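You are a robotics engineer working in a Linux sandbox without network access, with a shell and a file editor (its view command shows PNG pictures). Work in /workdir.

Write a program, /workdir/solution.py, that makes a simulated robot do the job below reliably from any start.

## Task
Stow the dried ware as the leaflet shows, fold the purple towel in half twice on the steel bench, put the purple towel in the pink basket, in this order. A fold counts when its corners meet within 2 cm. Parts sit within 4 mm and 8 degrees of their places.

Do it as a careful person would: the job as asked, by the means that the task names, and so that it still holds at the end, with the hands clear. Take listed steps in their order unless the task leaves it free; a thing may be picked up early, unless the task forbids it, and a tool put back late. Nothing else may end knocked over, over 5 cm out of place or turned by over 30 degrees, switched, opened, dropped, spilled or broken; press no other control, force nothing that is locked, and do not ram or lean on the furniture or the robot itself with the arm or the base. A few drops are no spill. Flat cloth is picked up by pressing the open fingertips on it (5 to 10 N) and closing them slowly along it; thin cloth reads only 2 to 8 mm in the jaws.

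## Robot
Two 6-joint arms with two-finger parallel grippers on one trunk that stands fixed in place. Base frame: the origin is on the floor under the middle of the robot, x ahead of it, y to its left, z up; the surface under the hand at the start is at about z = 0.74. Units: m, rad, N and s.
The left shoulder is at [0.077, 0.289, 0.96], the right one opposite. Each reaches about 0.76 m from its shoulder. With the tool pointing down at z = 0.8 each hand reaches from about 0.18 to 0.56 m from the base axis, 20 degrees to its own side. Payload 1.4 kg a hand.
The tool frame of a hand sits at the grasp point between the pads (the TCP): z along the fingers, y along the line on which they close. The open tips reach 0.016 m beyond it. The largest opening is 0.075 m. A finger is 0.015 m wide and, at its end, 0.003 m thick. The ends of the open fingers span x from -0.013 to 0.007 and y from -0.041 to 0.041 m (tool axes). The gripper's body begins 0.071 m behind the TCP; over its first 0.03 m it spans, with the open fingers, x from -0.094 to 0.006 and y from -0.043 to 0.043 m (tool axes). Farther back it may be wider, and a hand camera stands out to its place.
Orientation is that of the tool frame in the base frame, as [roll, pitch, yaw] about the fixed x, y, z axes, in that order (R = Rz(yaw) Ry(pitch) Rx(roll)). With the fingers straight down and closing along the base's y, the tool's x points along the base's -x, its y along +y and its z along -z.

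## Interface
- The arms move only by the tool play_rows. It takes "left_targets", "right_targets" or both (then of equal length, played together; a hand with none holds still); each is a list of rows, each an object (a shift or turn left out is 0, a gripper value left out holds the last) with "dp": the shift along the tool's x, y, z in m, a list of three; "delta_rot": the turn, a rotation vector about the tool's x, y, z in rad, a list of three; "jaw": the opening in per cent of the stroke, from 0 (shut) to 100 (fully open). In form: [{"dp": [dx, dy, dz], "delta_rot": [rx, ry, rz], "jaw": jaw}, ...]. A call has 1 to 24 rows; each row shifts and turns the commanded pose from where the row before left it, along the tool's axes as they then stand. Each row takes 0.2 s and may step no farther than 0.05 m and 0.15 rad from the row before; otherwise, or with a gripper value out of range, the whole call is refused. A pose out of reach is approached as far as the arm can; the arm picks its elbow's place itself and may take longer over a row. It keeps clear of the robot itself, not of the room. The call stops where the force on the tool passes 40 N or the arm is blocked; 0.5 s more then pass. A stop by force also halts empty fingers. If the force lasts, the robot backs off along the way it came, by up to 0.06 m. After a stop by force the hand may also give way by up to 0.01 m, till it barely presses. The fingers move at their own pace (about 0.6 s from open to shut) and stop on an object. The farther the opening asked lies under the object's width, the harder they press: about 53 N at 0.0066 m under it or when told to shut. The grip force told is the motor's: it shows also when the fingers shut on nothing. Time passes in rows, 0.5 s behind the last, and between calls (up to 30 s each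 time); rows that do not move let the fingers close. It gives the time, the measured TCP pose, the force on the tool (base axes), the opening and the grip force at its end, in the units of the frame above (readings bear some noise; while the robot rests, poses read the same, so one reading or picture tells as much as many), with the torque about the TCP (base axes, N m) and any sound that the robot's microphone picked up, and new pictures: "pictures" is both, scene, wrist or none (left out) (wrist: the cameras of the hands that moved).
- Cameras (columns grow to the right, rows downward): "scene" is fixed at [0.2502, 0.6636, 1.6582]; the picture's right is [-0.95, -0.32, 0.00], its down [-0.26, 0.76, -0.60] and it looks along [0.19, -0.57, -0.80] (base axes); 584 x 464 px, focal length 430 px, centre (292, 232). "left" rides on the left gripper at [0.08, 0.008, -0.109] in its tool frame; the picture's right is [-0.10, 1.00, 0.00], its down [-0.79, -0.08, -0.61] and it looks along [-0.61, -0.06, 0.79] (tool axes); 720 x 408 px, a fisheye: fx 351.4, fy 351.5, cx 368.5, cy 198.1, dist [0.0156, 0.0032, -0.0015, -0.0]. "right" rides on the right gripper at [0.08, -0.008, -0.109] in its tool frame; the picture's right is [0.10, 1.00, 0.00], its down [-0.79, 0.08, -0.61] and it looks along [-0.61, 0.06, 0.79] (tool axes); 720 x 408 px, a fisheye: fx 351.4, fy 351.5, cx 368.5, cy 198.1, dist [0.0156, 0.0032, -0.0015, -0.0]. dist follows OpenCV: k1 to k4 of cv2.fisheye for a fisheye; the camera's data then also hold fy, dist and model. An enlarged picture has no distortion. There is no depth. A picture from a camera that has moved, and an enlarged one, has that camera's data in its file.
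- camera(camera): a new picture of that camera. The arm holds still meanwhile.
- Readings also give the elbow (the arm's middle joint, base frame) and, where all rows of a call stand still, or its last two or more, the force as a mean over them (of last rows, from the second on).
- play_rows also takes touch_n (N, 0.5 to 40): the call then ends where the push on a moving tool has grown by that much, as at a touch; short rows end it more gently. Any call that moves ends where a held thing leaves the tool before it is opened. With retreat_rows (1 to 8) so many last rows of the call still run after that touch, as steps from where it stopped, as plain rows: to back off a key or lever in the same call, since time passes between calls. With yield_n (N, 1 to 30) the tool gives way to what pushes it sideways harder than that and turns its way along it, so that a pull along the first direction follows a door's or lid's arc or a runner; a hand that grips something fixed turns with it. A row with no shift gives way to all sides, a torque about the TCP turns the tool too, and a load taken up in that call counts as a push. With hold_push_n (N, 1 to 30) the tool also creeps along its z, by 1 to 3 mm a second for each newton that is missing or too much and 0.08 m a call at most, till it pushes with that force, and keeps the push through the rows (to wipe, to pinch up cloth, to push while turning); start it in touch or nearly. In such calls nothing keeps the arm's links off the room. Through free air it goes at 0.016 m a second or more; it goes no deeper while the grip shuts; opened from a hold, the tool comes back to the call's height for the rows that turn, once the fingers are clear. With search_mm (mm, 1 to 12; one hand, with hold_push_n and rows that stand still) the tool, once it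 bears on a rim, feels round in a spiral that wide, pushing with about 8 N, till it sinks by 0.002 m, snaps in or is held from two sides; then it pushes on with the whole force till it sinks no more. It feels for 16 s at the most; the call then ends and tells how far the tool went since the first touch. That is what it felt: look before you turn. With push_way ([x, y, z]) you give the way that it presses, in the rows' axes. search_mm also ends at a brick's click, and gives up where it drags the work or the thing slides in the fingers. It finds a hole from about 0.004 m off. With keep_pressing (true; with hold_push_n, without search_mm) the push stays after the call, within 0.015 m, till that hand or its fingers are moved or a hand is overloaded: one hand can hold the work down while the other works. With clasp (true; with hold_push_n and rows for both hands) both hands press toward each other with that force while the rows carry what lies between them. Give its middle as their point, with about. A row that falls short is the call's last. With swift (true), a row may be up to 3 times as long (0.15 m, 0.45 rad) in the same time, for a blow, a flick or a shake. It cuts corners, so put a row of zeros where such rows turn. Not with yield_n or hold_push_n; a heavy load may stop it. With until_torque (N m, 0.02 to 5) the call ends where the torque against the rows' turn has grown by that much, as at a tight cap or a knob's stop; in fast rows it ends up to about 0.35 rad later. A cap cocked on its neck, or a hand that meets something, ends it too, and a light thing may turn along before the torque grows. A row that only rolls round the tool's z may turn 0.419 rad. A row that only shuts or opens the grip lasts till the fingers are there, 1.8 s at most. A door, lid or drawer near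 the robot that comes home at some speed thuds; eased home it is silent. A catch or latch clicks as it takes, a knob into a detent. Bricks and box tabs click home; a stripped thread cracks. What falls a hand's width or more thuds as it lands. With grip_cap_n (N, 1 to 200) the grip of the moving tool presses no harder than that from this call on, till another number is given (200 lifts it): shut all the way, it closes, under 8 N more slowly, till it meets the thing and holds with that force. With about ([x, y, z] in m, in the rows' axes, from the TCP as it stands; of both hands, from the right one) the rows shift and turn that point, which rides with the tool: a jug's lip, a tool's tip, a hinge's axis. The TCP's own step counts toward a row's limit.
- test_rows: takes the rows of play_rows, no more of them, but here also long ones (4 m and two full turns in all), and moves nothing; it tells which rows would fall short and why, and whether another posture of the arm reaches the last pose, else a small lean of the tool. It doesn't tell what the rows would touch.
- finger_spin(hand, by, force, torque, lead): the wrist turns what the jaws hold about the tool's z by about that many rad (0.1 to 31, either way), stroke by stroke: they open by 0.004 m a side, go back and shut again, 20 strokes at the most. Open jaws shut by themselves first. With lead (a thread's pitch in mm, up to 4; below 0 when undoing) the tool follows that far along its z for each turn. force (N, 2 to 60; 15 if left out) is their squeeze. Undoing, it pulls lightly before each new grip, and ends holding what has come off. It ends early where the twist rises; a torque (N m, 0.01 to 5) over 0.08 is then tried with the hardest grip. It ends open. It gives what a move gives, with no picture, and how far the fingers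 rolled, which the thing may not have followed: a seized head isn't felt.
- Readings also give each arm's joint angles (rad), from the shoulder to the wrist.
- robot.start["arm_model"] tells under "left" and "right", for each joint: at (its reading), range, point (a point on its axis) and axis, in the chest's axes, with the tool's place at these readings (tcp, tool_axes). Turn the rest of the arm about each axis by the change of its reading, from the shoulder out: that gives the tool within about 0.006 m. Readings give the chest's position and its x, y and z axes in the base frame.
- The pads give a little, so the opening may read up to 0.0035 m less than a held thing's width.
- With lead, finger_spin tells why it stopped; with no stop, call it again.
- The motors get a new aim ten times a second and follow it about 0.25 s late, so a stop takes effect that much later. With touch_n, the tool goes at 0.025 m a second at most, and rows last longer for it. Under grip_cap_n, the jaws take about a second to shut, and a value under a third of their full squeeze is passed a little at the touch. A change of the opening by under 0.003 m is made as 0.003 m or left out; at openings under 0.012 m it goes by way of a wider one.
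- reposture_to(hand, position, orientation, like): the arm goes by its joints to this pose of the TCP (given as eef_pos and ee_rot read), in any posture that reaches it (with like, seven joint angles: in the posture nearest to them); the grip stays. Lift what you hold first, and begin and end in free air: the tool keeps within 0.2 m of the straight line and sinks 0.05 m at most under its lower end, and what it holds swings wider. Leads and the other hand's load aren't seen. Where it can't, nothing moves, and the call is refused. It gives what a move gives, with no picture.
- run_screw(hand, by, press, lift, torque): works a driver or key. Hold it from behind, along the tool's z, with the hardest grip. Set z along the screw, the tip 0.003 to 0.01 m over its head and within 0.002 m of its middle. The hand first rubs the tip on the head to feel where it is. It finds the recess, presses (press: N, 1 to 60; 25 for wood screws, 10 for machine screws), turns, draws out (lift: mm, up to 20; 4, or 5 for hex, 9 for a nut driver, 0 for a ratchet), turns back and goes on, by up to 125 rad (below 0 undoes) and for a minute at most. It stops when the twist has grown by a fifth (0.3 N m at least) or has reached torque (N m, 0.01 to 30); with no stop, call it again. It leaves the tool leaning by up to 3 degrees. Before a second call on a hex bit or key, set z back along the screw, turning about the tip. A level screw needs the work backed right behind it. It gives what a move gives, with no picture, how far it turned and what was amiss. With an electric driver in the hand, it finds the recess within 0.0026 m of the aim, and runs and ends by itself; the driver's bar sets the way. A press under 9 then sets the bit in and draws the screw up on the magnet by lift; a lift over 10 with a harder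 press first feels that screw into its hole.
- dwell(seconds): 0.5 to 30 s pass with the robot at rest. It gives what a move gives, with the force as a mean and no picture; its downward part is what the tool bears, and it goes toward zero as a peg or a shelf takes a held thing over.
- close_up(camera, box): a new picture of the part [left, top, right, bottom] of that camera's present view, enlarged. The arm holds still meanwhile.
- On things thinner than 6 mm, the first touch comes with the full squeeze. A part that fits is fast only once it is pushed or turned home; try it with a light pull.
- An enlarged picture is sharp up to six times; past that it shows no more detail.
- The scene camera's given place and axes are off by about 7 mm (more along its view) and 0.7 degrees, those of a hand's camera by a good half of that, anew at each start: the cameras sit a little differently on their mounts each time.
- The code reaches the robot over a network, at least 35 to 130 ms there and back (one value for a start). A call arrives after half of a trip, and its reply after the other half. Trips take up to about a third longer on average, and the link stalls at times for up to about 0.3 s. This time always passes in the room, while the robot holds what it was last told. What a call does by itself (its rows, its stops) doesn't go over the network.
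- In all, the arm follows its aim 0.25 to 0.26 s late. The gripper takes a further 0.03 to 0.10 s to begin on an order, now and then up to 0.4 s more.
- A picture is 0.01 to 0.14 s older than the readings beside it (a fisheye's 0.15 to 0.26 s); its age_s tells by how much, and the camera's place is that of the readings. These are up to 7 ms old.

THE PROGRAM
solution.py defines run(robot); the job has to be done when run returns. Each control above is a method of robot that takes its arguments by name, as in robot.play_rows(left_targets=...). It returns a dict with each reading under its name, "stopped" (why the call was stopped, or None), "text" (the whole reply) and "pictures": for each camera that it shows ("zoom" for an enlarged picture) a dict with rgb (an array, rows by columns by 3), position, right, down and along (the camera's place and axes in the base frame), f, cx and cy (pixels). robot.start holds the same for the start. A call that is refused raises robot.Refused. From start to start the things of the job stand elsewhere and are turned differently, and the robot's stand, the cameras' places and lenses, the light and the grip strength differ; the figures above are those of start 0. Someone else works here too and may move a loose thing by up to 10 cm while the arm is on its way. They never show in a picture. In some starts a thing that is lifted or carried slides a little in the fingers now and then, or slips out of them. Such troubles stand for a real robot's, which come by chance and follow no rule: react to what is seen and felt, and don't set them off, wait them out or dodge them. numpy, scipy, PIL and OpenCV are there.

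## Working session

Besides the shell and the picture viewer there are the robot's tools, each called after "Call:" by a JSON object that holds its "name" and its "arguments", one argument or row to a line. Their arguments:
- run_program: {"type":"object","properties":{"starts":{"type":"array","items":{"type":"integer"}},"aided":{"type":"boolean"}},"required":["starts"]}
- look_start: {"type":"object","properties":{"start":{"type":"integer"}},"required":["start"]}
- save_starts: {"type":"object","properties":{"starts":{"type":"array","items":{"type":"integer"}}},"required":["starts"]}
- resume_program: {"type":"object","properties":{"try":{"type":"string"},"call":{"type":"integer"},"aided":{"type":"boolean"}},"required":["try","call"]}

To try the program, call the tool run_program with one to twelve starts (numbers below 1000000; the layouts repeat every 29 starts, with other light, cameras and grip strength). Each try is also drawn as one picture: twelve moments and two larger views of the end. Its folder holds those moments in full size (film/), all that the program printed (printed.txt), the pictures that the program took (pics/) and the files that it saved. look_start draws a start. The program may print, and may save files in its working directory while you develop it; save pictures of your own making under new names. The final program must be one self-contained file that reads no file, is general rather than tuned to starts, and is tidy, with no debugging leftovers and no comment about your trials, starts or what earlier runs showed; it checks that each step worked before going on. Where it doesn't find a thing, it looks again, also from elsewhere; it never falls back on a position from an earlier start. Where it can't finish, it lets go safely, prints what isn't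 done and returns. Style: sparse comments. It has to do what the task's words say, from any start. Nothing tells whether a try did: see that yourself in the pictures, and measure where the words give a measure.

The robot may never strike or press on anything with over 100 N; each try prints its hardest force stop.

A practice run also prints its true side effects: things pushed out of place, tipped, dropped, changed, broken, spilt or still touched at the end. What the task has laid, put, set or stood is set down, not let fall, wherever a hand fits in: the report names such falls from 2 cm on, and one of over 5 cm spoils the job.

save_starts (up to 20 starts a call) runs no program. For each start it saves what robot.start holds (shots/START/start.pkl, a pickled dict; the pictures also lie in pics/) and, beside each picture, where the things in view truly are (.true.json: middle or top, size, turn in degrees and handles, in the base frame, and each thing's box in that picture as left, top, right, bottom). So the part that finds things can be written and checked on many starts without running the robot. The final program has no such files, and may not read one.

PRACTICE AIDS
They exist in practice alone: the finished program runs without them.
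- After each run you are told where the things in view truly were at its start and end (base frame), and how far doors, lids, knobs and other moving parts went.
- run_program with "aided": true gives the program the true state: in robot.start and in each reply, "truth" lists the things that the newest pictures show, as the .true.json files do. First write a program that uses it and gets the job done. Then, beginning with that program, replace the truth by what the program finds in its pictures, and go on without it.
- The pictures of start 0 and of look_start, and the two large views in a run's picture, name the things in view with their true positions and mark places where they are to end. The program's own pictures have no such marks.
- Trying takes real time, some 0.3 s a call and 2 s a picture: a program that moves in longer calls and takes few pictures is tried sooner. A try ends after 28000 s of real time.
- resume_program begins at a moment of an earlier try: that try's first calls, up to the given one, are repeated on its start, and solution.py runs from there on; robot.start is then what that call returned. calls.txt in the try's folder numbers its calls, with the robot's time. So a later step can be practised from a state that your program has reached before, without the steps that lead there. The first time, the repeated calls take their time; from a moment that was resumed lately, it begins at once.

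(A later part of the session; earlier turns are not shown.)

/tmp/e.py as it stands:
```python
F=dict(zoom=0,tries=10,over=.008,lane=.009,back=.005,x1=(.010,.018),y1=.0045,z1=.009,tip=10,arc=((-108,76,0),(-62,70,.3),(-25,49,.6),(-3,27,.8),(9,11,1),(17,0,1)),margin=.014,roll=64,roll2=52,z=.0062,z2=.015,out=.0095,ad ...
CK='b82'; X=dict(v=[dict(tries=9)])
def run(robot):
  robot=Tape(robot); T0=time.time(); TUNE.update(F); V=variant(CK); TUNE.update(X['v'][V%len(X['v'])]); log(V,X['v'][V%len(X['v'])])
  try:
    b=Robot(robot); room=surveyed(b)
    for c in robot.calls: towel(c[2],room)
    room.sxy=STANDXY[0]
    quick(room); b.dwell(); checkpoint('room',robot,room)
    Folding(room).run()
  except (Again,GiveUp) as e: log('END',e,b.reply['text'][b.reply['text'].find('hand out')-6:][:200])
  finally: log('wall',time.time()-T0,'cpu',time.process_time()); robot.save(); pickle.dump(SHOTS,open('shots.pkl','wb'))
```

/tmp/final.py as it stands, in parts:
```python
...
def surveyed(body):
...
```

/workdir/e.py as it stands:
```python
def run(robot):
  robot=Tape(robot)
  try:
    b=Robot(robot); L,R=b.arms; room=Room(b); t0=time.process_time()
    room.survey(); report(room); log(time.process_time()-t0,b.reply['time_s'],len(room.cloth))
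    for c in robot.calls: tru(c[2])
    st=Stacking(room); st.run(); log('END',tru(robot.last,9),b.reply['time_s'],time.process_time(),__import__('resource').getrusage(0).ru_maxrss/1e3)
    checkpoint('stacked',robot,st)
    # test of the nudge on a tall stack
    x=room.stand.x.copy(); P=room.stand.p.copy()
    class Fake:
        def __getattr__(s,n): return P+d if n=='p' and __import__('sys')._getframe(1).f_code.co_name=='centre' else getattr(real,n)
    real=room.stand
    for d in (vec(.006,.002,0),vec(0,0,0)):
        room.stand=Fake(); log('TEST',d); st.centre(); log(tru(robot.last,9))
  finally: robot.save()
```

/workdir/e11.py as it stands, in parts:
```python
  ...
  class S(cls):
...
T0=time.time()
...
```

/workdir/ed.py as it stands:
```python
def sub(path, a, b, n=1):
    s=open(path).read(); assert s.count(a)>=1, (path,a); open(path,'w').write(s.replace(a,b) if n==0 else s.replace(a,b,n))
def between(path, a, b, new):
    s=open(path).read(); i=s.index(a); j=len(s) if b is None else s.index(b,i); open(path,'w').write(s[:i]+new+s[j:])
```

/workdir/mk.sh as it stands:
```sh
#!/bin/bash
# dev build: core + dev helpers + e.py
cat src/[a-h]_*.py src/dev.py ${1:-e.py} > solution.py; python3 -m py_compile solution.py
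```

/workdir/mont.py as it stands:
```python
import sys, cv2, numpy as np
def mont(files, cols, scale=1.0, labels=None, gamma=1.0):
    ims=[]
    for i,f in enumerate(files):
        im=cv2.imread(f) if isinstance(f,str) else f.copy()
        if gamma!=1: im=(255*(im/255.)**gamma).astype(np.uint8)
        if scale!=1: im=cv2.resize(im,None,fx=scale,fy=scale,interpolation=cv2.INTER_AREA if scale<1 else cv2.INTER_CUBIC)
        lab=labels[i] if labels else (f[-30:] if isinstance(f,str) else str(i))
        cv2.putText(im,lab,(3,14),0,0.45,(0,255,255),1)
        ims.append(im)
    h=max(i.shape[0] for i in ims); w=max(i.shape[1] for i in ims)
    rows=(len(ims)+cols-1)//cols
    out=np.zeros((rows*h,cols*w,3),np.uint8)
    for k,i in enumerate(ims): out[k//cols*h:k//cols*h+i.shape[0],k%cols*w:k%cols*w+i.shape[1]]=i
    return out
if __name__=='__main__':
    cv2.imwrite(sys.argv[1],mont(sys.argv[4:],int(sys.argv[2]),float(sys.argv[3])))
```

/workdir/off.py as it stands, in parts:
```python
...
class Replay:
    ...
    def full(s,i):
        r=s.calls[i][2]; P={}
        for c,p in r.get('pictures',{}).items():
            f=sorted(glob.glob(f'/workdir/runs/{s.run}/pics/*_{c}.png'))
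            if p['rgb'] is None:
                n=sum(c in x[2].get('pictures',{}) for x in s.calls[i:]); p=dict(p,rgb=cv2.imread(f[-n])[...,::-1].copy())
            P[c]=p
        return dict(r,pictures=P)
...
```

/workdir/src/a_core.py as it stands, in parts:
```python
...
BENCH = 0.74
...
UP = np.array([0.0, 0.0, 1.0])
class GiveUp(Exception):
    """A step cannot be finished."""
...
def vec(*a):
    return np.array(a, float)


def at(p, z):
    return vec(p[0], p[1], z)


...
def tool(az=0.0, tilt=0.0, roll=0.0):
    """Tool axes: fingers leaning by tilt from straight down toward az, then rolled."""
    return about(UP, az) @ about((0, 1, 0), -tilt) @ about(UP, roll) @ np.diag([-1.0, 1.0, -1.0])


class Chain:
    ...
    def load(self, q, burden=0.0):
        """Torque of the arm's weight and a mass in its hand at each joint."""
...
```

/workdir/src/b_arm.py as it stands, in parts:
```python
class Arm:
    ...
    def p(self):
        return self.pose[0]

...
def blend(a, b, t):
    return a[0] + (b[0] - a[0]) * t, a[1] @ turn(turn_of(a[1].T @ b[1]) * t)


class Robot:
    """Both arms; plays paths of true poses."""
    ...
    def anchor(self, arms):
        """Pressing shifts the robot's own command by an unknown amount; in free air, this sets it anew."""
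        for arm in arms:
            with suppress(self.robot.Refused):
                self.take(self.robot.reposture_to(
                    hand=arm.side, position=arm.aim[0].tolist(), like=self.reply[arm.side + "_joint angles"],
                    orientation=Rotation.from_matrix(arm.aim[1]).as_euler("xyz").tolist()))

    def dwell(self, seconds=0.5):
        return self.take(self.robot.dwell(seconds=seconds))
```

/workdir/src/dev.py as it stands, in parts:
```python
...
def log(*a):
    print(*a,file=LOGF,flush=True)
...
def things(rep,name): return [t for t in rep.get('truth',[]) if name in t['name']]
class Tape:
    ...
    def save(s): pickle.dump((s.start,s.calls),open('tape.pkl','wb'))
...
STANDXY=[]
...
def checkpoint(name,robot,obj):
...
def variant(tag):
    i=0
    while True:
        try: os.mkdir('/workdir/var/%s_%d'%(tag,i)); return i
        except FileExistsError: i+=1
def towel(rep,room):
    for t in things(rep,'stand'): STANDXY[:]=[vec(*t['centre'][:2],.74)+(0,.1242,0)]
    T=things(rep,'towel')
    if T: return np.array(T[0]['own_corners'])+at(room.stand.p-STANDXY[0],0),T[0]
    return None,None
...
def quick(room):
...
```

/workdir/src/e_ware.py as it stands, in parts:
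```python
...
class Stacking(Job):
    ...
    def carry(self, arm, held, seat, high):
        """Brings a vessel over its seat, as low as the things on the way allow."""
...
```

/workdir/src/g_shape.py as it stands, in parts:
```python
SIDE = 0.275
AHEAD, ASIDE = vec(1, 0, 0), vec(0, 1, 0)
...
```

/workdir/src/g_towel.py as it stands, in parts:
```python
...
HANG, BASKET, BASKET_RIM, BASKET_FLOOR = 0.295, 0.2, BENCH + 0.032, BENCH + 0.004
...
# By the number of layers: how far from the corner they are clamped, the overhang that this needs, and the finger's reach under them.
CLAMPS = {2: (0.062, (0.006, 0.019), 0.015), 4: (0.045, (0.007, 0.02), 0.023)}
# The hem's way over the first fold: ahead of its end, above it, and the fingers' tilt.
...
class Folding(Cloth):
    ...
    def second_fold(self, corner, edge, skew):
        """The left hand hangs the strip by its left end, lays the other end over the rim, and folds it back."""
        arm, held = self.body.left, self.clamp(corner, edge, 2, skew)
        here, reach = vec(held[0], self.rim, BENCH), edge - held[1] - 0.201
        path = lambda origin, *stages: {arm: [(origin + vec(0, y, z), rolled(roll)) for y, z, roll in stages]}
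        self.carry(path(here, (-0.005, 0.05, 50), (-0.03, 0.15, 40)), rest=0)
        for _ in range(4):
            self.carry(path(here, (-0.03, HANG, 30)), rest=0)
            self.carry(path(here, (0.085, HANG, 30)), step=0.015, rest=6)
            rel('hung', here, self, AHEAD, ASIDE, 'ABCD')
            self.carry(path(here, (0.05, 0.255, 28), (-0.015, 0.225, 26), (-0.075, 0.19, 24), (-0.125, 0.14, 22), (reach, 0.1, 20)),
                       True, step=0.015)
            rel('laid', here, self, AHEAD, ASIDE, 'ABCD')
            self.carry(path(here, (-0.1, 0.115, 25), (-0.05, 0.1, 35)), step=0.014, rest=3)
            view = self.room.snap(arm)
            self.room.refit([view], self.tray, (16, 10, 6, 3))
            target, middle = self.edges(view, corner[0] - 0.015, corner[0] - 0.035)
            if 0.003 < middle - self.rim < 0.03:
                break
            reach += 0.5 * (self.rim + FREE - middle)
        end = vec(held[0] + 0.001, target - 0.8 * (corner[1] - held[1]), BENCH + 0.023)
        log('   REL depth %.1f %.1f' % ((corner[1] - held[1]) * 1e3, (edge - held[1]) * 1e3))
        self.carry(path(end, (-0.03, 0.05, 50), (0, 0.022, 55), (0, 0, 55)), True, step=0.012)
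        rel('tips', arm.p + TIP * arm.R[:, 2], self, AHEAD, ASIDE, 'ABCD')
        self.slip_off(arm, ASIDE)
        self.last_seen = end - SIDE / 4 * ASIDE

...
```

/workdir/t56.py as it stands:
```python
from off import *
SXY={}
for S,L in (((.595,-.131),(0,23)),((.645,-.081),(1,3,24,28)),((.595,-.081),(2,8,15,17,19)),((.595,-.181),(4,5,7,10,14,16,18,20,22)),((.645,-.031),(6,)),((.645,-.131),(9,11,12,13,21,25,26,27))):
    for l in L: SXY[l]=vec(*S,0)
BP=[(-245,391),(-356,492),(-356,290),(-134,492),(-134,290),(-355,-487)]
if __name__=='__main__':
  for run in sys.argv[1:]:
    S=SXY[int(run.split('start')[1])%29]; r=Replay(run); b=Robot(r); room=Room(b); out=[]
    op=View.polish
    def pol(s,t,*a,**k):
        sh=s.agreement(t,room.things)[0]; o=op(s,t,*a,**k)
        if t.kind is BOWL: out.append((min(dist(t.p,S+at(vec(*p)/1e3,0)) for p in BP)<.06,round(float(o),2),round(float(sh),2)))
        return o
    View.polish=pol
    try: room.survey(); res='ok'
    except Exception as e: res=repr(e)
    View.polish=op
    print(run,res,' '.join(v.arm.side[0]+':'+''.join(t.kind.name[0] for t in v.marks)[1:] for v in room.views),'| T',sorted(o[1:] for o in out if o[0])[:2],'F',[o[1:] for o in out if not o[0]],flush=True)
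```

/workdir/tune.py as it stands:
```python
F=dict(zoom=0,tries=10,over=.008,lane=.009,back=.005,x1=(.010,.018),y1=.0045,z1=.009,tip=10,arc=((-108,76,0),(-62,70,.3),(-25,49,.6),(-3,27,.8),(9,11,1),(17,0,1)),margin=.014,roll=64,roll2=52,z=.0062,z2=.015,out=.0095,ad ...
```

```bash
cd /workdir && for d in runs/08[0-3]_*; do echo "== ${d:5}" $(sed -n '/checkpoint room3/,$p' $d/log.txt | grep -c AGAIN) ; grep -E "GAPS AD.*BC\([^)]*\)$|REL shut|REL gap|CYC (bef|aft)|REL true" $d/log.txt | awk '/GAPS/{g=$0} /REL true/{t=$0} /REL shut/{s=$0} /REL gap/{p=$0} /CYC bef/{b=$0; tt=t} /CYC aft/{print g " |" tt " |" s " |" p " |" $0}' | sed -e 's/  */ /g' -e 's/REL //g' -e 's/GAPS //' -e 's/CYC //' -e 's/top [0-9]* //'; done | paste - - | cut -c1-260 | head -50
```

```text
== 080_start122 0	== 081_start122 0
 AD(-4 -1 9) BC(6 -8 9) | true A(438 14 19) B(446 14 23) C(453 6 28) D(438 12 13) | shut A(27 6 25) B(35 4 28) C(41 -2 28) D(26 6 18) | gap 6.3 [ 1.8 -4.3 19.2] |after B(11 1 0) C(18 -5 0) D(0 -2 -5) MAX 19	== 082_start116 0
 AD(2 0 10) BC(-3 -1 12) | true A(413 16 18) B(420 16 22) C(421 13 30) D(415 5 14) | shut A(33 10 26) B(41 7 30) C(43 6 33) D(35 2 16) | gap 6.2 [ 2.3 -3.3 19.5] |after B(10 -2 -1) C(14 -3 5) D(1 -11 -4) MAX 18	== 082_start117 0
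 AD(-1 -2 10) BC(3 -2 7) | true A(431 15 21) B(437 12 25) C(442 7 29) D(428 14 15) | shut A(32 9 24) B(39 6 24) C(44 -0 28) D(29 9 18) | gap 5.2 [ 1.1 -6. 18.5] |after B(8 -6 2) C(15 -10 7) D(-4 -3 -4) MAX 23	== 082_start118 0
 AD(0 1 8) BC(0 -1 11) | true A(427 11 19) B(436 13 21) C(441 7 26) D(426 2 14) | shut A(27 5 21) B(38 5 23) C(43 -0 26) D(27 -2 14) | gap 5.8 [ 2.2 -5.9 17.6] |after B(9 3 -4) C(17 -1 1) D(-1 -8 -3) MAX 20	== 082_start119 0
 AD(0 1 10) BC(-4 3 10) | true A(422 14 22) B(435 7 20) C(436 5 25) D(423 2 15) | shut A(27 5 30) B(41 -1 25) C(42 -3 31) D(28 -3 20) | gap 5.3 [ 2.1 -11.8 20.1] |after B(16 -8 -6) C(18 -9 1) D(2 -8 -5) MAX 20	== 082_start120 0
 AD(-1 -2 8) BC(0 0 4) | true A(422 12 20) B(425 15 29) C(427 11 32) D(422 3 14) | shut A(36 7 22) B(39 12 29) C(41 8 29) D(35 0 15) | gap 4.8 [ 0.7 -5.4 19.4] |after B(6 7 4) C(8 5 10) D(-1 -7 -2) MAX 19	== 082_start121 0
 AD(7 3 9) BC(-9 5 12) | true A(428 13 20) B(430 7 23) C(427 6 28) D(431 -3 13) | shut A(36 7 26) B(40 0 25) C(37 -3 33) D(40 -6 14) | gap 5.3 [ 1.1 -12. 19.5] |after B(7 -10 4) C(5 -11 7) D(5 -15 -3) MAX 16	== 082_start122 0
 AD(1 4 10) BC(-4 2 11) | true A(423 17 17) B(435 11 20) C(435 9 29) D(423 6 13) | shut A(27 10 26) B(41 5 22) C(43 2 28) D(27 2 18) | gap 5.2 [ 2.1 -7.3 17.3] |after B(15 -6 -5) C(18 -7 -1) D(0 -9 -4) MAX 19	== 082_start124 0
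 AD(-4 0 10) BC(2 -6 23) | true A(415 15 18) B(417 15 20) C(423 7 28) D(418 8 12) | shut A(34 8 24) B(37 7 26) C(42 -1 30) D(37 4 16) | gap 5.1 [ 1. -6.3 19.2] |after B(3 -2 0) C(11 -9 4) D(6 -4 -6) MAX 15	== 082_start125 0
 AD(2 0 9) BC(-3 1 9) | true A(470 7 19) B(445 14 28) C(447 15 34) D(472 -6 13) | shut A(41 2 21) B(19 9 27) C(22 10 31) D(43 -7 10) | gap 4.9 [ 1.3 -6.6 16.9] |after B(-22 -1 13) C(-20 -0 21) D(3 -12 -5) MAX 37	== 082_start127 0
 AD(4 0 9) BC(1 0 6) | true A(430 11 20) B(438 11 23) C(441 6 27) D(433 5 14) | shut A(28 4 27) B(37 3 30) C(41 -0 30) D(31 2 16) | gap 5.2 [ -0. -10.3 18.7] |after B(11 -0 -2) C(18 -5 0) D(3 -7 -6) MAX 18	== 083_start130 0
== 083_start131 0	== 083_start132 0
== 083_start133 0	 AD(-6 1 12) BC(-1 -5 17) | true A(401 13 18) B(391 19 20) C(393 13 30) D(400 9 13) | shut A(42 8 22) B(34 12 28) C(36 8 31) D(41 5 17) | gap 5.3 [ 1.9 -5.9 19.8] |after B(-5 -1 3) C(-1 -6 7) D(1 -5 -3) MAX 10
== 083_start134 0	 AD(5 4 10) BC(-4 -2 13) | true A(430 13 21) B(416 14 25) C(416 9 30) D(424 8 16) | shut A(39 7 22) B(26 5 27) C(28 2 28) D(34 3 17) | gap 5.0 [ 0.6 -9.9 18.4] |after B(-9 -4 7) C(-7 -8 14) D(-4 -6 -2) MAX 18
== 083_start135 0	 AD(0 3 11) BC(-8 2 14) | true A(401 17 19) B(389 16 23) C(385 14 33) D(401 3 14) | shut A(36 9 26) B(26 7 29) C(24 6 32) D(37 -1 16) | gap 5.4 [ 0.7 -6.9 18.1] |after B(-5 -5 6) C(-4 -6 13) D(4 -12 -4) MAX 20
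== 083_start136 1	 AD(16 -3 -2) BC(3 -13 -16) | true A(416 17 30) B(435 -8 4) C(437 7 16) D(421 20 28) | shut A(21 10 33) B(40 -13 3) C(42 -1 18) D(26 12 31) | gap 5.0 [ 2.2 -5.6 21. ] |after B(28 -52 -8) C(18 -14 -8) D(3 2 -3) MAX 60
== 083_start137 1	 AD(6 2 8) BC(-1 1 13) | true A(433 12 19) B(426 16 26) C(432 12 33) D(434 7 15) | shut A(38 6 22) B(32 8 30) C(38 4 35) D(39 2 15) | gap 4.9 [ 0. -11.2 17.6] |after B(-3 1 6) C(2 -1 10) D(2 -6 -3) MAX 14
== 083_start138 0	 AD(0 0 9) BC(-3 1 10) | true A(415 15 18) B(409 20 22) C(408 19 30) D(418 2 13) | shut A(40 10 23) B(35 14 28) C(35 13 31) D(43 0 14) | gap 5.1 [ 1.3 -2.6 19.9] |after B(-1 5 3) C(-2 5 10) D(3 -39 0) MAX 45
== 083_start139 0	 AD(0 -1 8) BC(-2 -4 11) | true A(410 6 19) B(399 12 24) C(400 9 31) D(412 1 14) | shut A(39 1 22) B(29 6 28) C(30 3 30) D(41 -3 16) | gap 4.9 [ 1.1 -9.2 18.9] |after B(-7 4 5) C(-5 2 9) D(5 -6 -2) MAX 17
== 083_start140 0	== 083_start141 0
```

```bash
cd /workdir && cat t48.py | head -30; cat > t58.py <<'E'
from off import *
r=Replay('083_start136'); IM=[]; L=[]
for i,(n,k,rep) in enumerate(r.calls):
    if n=='camera' and k['camera']=='left' and 904<rep.get('time_s',r.calls[i-1][2].get('time_s',0))<972 or (n=='camera' and k['camera']=='left' and 519<i and 904<max(c[2].get('time_s',0) for c in r.calls[:i])<972):
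        IM.append(r.full(i)['pictures']['left']['rgb'][...,::-1]); L.append(str(i))
print(L); cv2.imwrite('/tmp/m.png',mont([IM[0],IM[1],IM[3],IM[-1]],2,1,gamma=.7))
E
python3 t58.py
```

```text
from off import *
def shots(d,tag): return [s for s in pickle.load(open('runs/'+d+'/shots.pkl','rb')) if s[0]['tag']==tag]
def cam(s): return Camera(dict(s['data'],rgb=cv2.imdecode(s['data']['rgb'],1)),s['p'],s['R'])
if __name__=='__main__':
  ims=[]
  for d in ('083_start131','083_start140','083_start141'):
    s=shots(d,'see')[0][1]; v=cam(s); c=s['truth']; u=v.project(c[2]+vec(.008,-.008,0)).astype(int); w=v.project(c[2]+vec(-.01,.01,0)).astype(int)
    g=cv2.GaussianBlur(v.rgb,(0,0),1)
    print(d,g[u[1],u[0]],g[w[1],w[0]],[g[y,x].tolist() for x,y in v.project(c[[0,1,3]]*.9+.1*c.mean(0)).astype(int)])
    ims.append(cv2.resize(v.rgb[u[1]-90:u[1]+50,u[0]-130:u[0]+50,::-1],None,fx=2.5,fy=2.5))
  cv2.imwrite('v/a.png',mont(ims,3,1))
['551', '555', '559', '563', '567', '571']
```

View /tmp/m.png

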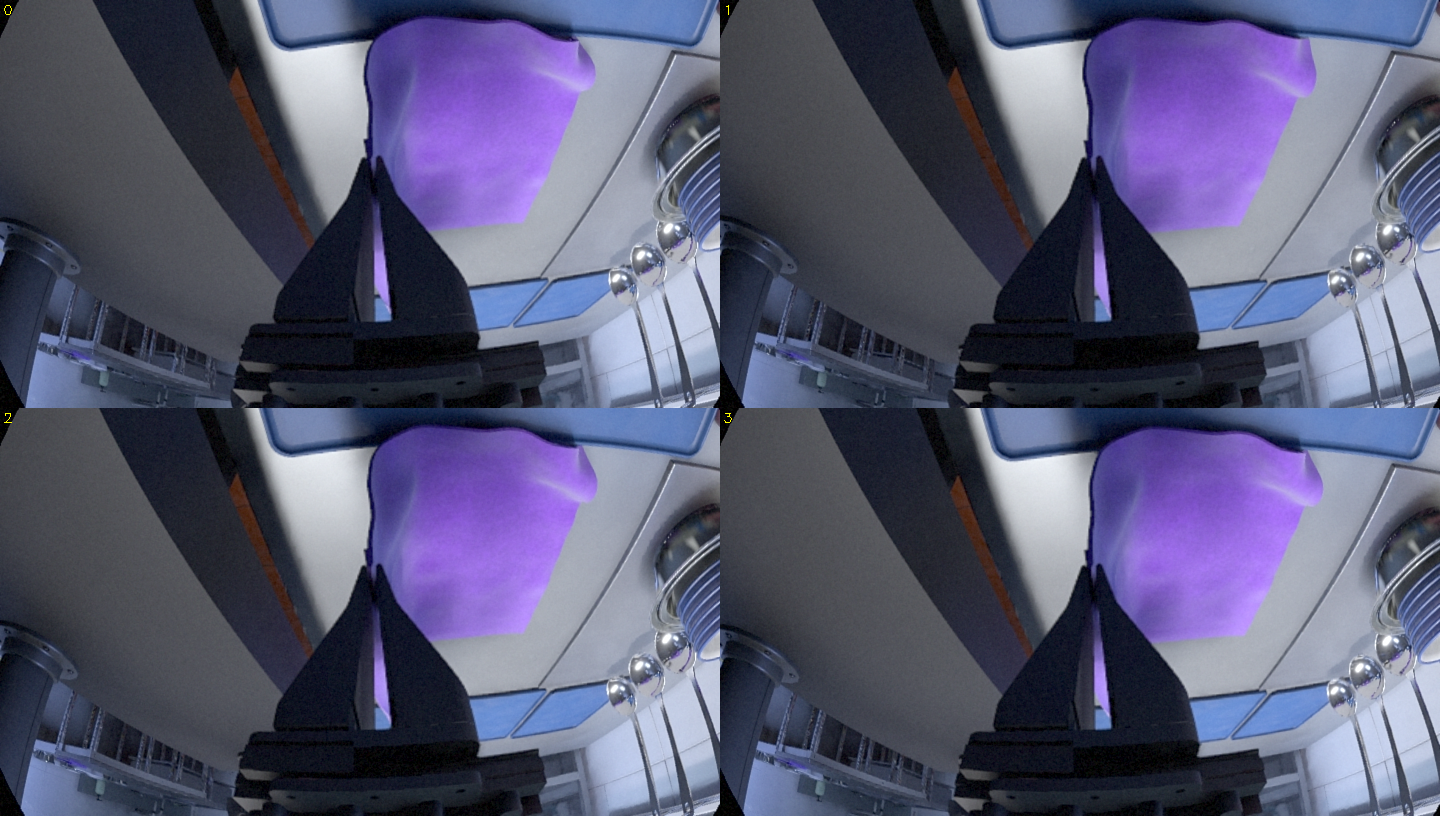

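```bash
cd /workdir && for d in runs/07[89]_* runs/08[0-3]_*; do x=$(grep -E "REL far|REL seen" $d/log.txt | sed -e 's/ *REL far //' -e 's/ *REL seen.*len/len/' | tr '\n' ';'); [ -n "$x" ] && echo "${d:5} $x"; done | cut -c1-230; cat m6.sh e6.py | head -50
```

```text
078_start116 A(418 -248 3) B(372 -14 2);A(417 -258 3) B(381 -11 1);A(419 -259 3) B(386 -9 1);A(416 -259 3) B(384 -9 1);A(417 -261 3) B(390 -8 3);A(413 -261 3) B(395 -9 7);
078_start117 A(415 -256 2) B(421 15 11);len 268;
078_start118 A(409 -262 3) B(417 8 15);A(412 -258 2) B(416 14 10);len 272;
078_start119 A(417 -256 2) B(419 16 9);len 268;
078_start120 A(406 -253 2) B(398 -7 6);A(405 -256 2) B(399 -7 7);A(404 -257 2) B(396 -7 6);A(407 -256 2) B(405 19 11);len 271;
078_start121 A(401 -258 2) B(403 -10 7);A(402 -256 2) B(408 17 9);len 273;
078_start122 A(424 -256 2) B(405 -10 4);A(419 -258 2) B(418 15 9);len 270;
078_start124 A(404 -253 2) B(373 -12 1);A(404 -251 2) B(370 -12 1);A(404 -258 2) B(391 -8 5);A(402 -257 2) B(398 -8 10);A(402 -255 2) B(394 -8 8);A(406 -254 2) B(386 -9 3);
078_start125 A(420 -258 2) B(412 -10 8);A(422 -258 2) B(403 -10 4);len 246;A(418 -260 2) B(411 -10 8);A(420 -257 2) B(407 -10 6);A(422 -256 2) B(400 -10 3);A(422 -257 2) B(395 -11 1);len 245;
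078_start127 A(417 -257 2) B(418 14 12);len 269;
082_start116 A(399 -263 2) B(404 9 16);len 271;
082_start117 A(413 -265 2) B(417 5 16);len 269;
082_start118 A(410 -262 2) B(419 9 14);len 270;
082_start119 A(411 -263 2) B(419 8 14);len 271;
082_start120 A(400 -261 2) B(408 11 15);len 276;
082_start121 A(402 -262 2) B(409 10 15);len 273;
082_start122 A(414 -263 3) B(419 7 15);len 268;
082_start124 A(397 -265 3) B(405 4 16);A(397 -258 3) B(399 14 9);A(396 -258 3) B(401 13 7);len 272;
082_start125 A(417 -265 2) B(427 0 16);len 263;
082_start127 A(413 -263 2) B(419 7 15);len 268;
083_start133 A(391 -266 2) B(397 4 16);A(395 -259 2) B(396 14 10);len 274;
083_start134 A(418 -264 2) B(408 -8 4);A(414 -264 2) B(416 9 16);len 268;
083_start135 A(386 -265 2) B(392 7 16);len 269;
083_start136 A(407 -263 2) B(390 -8 2);A(404 -267 2) B(401 -9 6);len 248;A(409 -266 2) B(402 -9 8);A(411 -265 2) B(396 -8 4);A(410 -266 2) B(396 -8 4);A(411 -265 2) B(399 -8 4);A(241 17 123) B(249 -244 115);A(242 9 125) B(248 -251
083_start137 A(417 -261 3) B(423 -10 9);A(414 -262 2) B(420 10 13);len 271;
083_start138 A(400 -265 2) B(405 6 16);len 270;
083_start139 A(400 -266 2) B(402 6 16);len 270;
#!/bin/bash
# m6.sh 058_start1 'dict(zoom=1)'
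cat tune.py > /tmp/e.py; echo "CK='$1'; X=dict($2)" >> /tmp/e.py; cat ${3:-e6.py} >> /tmp/e.py; ./mk.sh /tmp/e.py
def run(robot):
  robot=Tape(robot); TUNE.update(F); TUNE.update(X); robot.last=robot.start
  try:
    room=resumed(robot,'/workdir/runs/%s/room.ck'%CK); b=room.body; log(X)
    robot.start=pickle.load(open('/workdir/runs/%s/tape.pkl'%CK,'rb'))[0]
    job=Folding(room); c=towel(robot.last,room)[0]
    if c is not None: job.last_seen=at(c.mean(0),BENCH)+vec(.06,0,0)*(X.get('folds')==1)
    if 'ls' in X: job.last_seen=at(X['ls'],BENCH)
    job.run()
  except (Again,GiveUp) as e: log('END',e)
  finally: robot.save(); pickle.dump(SHOTS,open('shots.pkl','wb'))
```

```bash
cd /workdir && cat > t59.py <<'E'
from off import *
from t56 import SXY
for run in sys.argv[1:]:
    st,calls=pickle.load(open(f'runs/{run}/tape.pkl','rb')); S=SXY[int(run.split('start')[1])%29]; rim=S[1]+.2357; out=[]; was=False
    for i,(n,k,r) in enumerate(calls):
        T=things(r,'towel')
        if not T or n!='play_rows' or 'left_targets' not in k or 'right_targets' not in k: continue
        c=(np.array(T[0]['own_corners'])-(0,rim,.74))*1e3
        hung=c[2,2]>250 and c[3,2]>250
        if hung or was: out.append(('H ' if hung else '  -> ')+' '.join('%s(%.0f %.0f %.0f)'%('ABCD'[j],*c[j]) for j in ((0,1,2,3) if hung else (0,1))))
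        was=hung
    print(run); print(''.join(('\n' if o[0]=='H' else '')+o for o in out[:8])[1:])
E
python3 t59.py 083_start13{3,4,5,6,7,8,9} 082_start1{16,17,24,25} 078_start1{16,17,20,24,25}
```

```text
083_start133
H A(505 -258 48) B(450 -7 49) C(470 7 293) D(469 -253 294)  -> A(402 -267 2) B(408 3 16)
H A(494 -259 47) B(451 1 48) C(469 11 292) D(467 -250 294)  -> A(406 -260 2) B(407 13 10)
083_start134
H A(492 -250 43) B(449 -3 51) C(469 12 292) D(461 -260 290)  -> A(410 -265 2) B(400 -9 4)
H A(488 -257 43) B(444 -5 50) C(471 11 289) D(460 -260 290)  -> A(406 -265 2) B(408 8 16)
083_start135
H A(490 -249 44) B(451 -2 48) C(467 14 293) D(469 -258 292)  -> A(401 -264 2) B(407 8 16)
083_start136
H A(492 -247 43) B(446 3 50) C(465 11 293) D(467 -251 306)  -> A(408 -263 2) B(391 -8 2)
H A(484 -254 43) B(437 -2 55) C(466 8 294) D(467 -254 305)  -> A(405 -267 2) B(402 -9 6)
H A(489 -260 44) B(438 -7 52) C(468 7 291) D(465 -256 305)  -> A(410 -266 2) B(403 -9 8)
H A(495 -256 43) B(438 -1 55) C(467 7 294) D(465 -256 304)  -> A(412 -265 2) B(397 -8 4)
083_start137
H A(500 -248 44) B(467 -9 48) C(474 14 292) D(470 -258 288)  -> A(414 -262 3) B(420 -11 9)
H A(488 -253 41) B(461 -4 53) C(475 10 295) D(466 -261 287)  -> A(411 -263 2) B(417 9 13)
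083_start138
H A(506 -255 47) B(443 -6 48) C(468 12 290) D(462 -258 295)  -> A(402 -264 2) B(407 7 16)
083_start139
H A(489 -254 46) B(457 -4 47) C(468 11 292) D(462 -260 292)  -> A(406 -264 2) B(408 8 16)
082_start116
H A(496 -248 45) B(446 -4 48) C(464 13 291) D(461 -257 291)  -> A(406 -263 2) B(411 9 16)
082_start117
H A(512 -257 47) B(481 -9 49) C(493 9 294) D(482 -260 292)  -> A(426 -266 2) B(430 4 16)
082_start124
H A(510 -264 56) B(443 -13 46) C(468 12 291) D(466 -254 300)  -> A(401 -266 3) B(409 3 16)
H A(500 -260 53) B(451 5 47) C(466 18 292) D(465 -248 301)  -> A(401 -259 3) B(403 13 9)
H A(506 -255 53) B(443 5 50) C(466 18 294) D(467 -247 300)  -> A(400 -259 3) B(405 12 7)
082_start125
H A(515 -251 43) B(471 -9 50) C(487 11 293) D(480 -260 290)  -> A(427 -265 2) B(437 0 16)
078_start116
H A(506 -238 35) B(443 6 51) C(467 17 293) D(469 -245 291)  -> A(425 -248 3) B(379 -14 2)
H A(506 -251 36) B(436 -11 53) C(465 7 291) D(467 -255 292)  -> A(424 -258 3) B(388 -11 1)
H A(505 -252 36) B(437 -11 54) C(468 6 292) D(467 -255 293)  -> A(426 -259 3) B(393 -9 1)
H A(506 -254 37) B(439 -11 53) C(466 6 291) D(469 -256 294)  -> A(423 -259 3) B(391 -9 1)
078_start117
H A(511 -249 45) B(479 -2 49) C(493 17 294) D(481 -255 290)  -> A(428 -257 2) B(434 14 11)
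078_start120
H A(498 -241 45) B(454 5 50) C(468 18 294) D(463 -252 291)  -> A(409 -256 2) B(401 -10 6)
H A(490 -251 43) B(438 -6 53) C(466 13 294) D(465 -257 289)  -> A(408 -259 2) B(402 -10 7)
H A(485 -253 45) B(438 -5 54) C(467 13 295) D(468 -257 291)  -> A(407 -260 2) B(399 -10 6)
H A(490 -254 43) B(439 -5 52) C(467 11 294) D(466 -257 290)  -> A(410 -259 2) B(408 16 11)
078_start124
H A(488 -241 43) B(454 2 48) C(469 18 293) D(460 -247 287)  -> A(409 -254 2) B(378 -13 1)
H A(484 -245 42) B(441 -2 51) C(466 20 291) D(461 -245 285)  -> A(409 -252 2) B(375 -13 1)
H A(488 -250 45) B(439 -6 54) C(467 15 294) D(466 -249 289)  -> A(409 -259 2) B(396 -9 5)
H A(482 -251 45) B(444 -1 52) C(467 16 292) D(463 -249 290)  -> A(407 -258 2) B(403 -9 10)
078_start125
H A(510 -249 43) B(476 0 50) C(491 16 293) D(478 -256 294)  -> A(430 -258 2) B(422 -10 8)
H A(503 -250 43) B(464 0 56) C(490 16 294) D(479 -256 294)  -> A(432 -258 2) B(413 -10 4)
H A(504 -250 41) B(465 1 57) C(490 14 294) D(478 -258 293)  -> A(428 -260 2) B(421 -10 8)
H A(504 -248 43) B(466 4 57) C(490 17 295) D(479 -255 294)  -> A(430 -257 2) B(417 -10 6)
```

```bash
cd /workdir && cat e8.py tune.py; python3 - <<'E'
from ed import sub
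sub('src/g_towel.py','4: (0.045, (0.007, 0.02), 0.023)}','4: (0.045, (0.007, 0.02), 0.028)}')
sub('src/g_towel.py','end = vec(held[0] + 0.001,','end = vec(held[0] + 0.006,')
E
```

```text
def run(robot):
  robot=Tape(robot); T0=time.time(); TUNE.update(F); V=variant(CK); TUNE.update(X['v'][V%len(X['v'])]); log(V,X['v'][V%len(X['v'])])
  try:
    b=Robot(robot); room=surveyed(b)
    for c in robot.calls: towel(c[2],room)
    room.sxy=STANDXY[0]
    quick(room); b.dwell(); checkpoint('room',robot,room)
    Folding(room).run()
  except (Again,GiveUp) as e: log('END',e,b.reply['text'][b.reply['text'].find('hand out')-6:][:200])
  finally: log('wall',time.time()-T0,'cpu',time.process_time()); robot.save(); pickle.dump(SHOTS,open('shots.pkl','wb'))
F=dict(zoom=0,tries=10,over=.008,lane=.009,back=.005,x1=(.010,.018),y1=.0045,z1=.009,tip=10,arc=((-108,76,0),(-62,70,.3),(-25,49,.6),(-3,27,.8),(9,11,1),(17,0,1)),margin=.014,roll=64,roll2=52,z=.0062,z2=.015,out=.0095,adv=.006,al=.062,rest=.022,ze=.023,short=.0,k=.8,dx=.001,al3=.045,o2=(.006,.019),o3=(.007,.020),more=.007,bite2=.015,bite4=.023,free=.014)
```

```bash
cd /workdir && cat > e12.py <<'E'
class Lay(Folding):
  def lay_out(self,pinches):
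    def hang(dy=0,yaw=0,pull=0,z=HANG): return {p.arm: (vec(self.far, self.lane +dy+ (SIDE / 2 - p.margin - 0.001+pull) * p.arm.sign, BENCH + z), tool(-90 * p.arm.sign + np.clip(p.swing, -10, 10)+yaw*(p.arm.sign>0), 15)) for p in pinches}
    self.carry({p.arm: [(p.p + 0.01 * UP, p.R), (p.p + 0.03 * UP, p.R)] for p in pinches}, step=0.01)
    self.body.anchor(self.body.arms)
    self.carry({p.arm: [(p.p + vec(0.03, 0, 0.07), p.R), (at((p.p + top) / 2, 0.93), blend((top, p.R), (top, R), 0.5)[1])] for p, (top, R) in zip(pinches, hang().values())}, step=0.025, rest=0)
    def ab():
        c=towel(self.room.robot.last,self.room)[0]
        return 'A(%.0f %.0f) B(%.0f %.0f %.0f)'%(*((c[0,:2]-(0,self.rim))*1e3),*((c[1]-(0,self.rim,BENCH))*1e3))
    V=dict(base={},right=dict(dy=(-14,-14,-14,-7,0,0)),left=dict(dy=(20,20,20,12,4,0)),yawp=dict(yaw=25),yawm=dict(yaw=-25),fast=dict(fast=1),slack=dict(pull=-.008),iron=dict(dy=(-34,)*6),right2=dict(dy=(-26,-26,-26,-14,-4,0)))
    names=['base','right','left','yawp','yawm','fast','slack','right2']; names=list(np.random.default_rng(VAR).permutation(names))
    for n in ['base']+names+['base','iron','base']:
        o=V[n]; dy=np.array(o.get('dy',(0,)*6))*1e-3+.006; H=hang(0,o.get('yaw',0),o.get('pull',0))
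        self.carry({arm: [(top - 0.04 * AHEAD+dy[0]*ASIDE, R), (top+dy[0]*ASIDE, R)] for arm, (top, R) in H.items()}, step=0.025, rest=5)
        h=ab()
        self.carry({arm: [(at(top, BENCH + 0.006) + vec(-(0.252 + 0.005 * (arm.sign > 0)) * np.sin(t), y, 0.25 * np.cos(t)), R) for t,y in zip(np.radians([8, 22, 36, 50, 64]),dy[1:])] for arm, (top, R) in H.items()}, rest=3,step=.048 if 'fast' in o else .02)
        log('LAY',n,h,ab())
    raise GiveUp('test')
def run(robot):
  global VAR
  robot=Tape(robot); T0=time.time(); VAR=variant(CK)
  try:
    b=Robot(robot); room=surveyed(b)
    for c in robot.calls: towel(c[2],room)
    room.sxy=STANDXY[0]
    quick(room); b.dwell(); checkpoint('room',robot,room)
    Lay(room).run()
  except (Again,GiveUp) as e: log('END',e)
  finally: log('wall',time.time()-T0,'cpu',time.process_time()); robot.save()
E
./m6.sh b84 "v=[dict()]" e12.py
```

```text
(no output)
```

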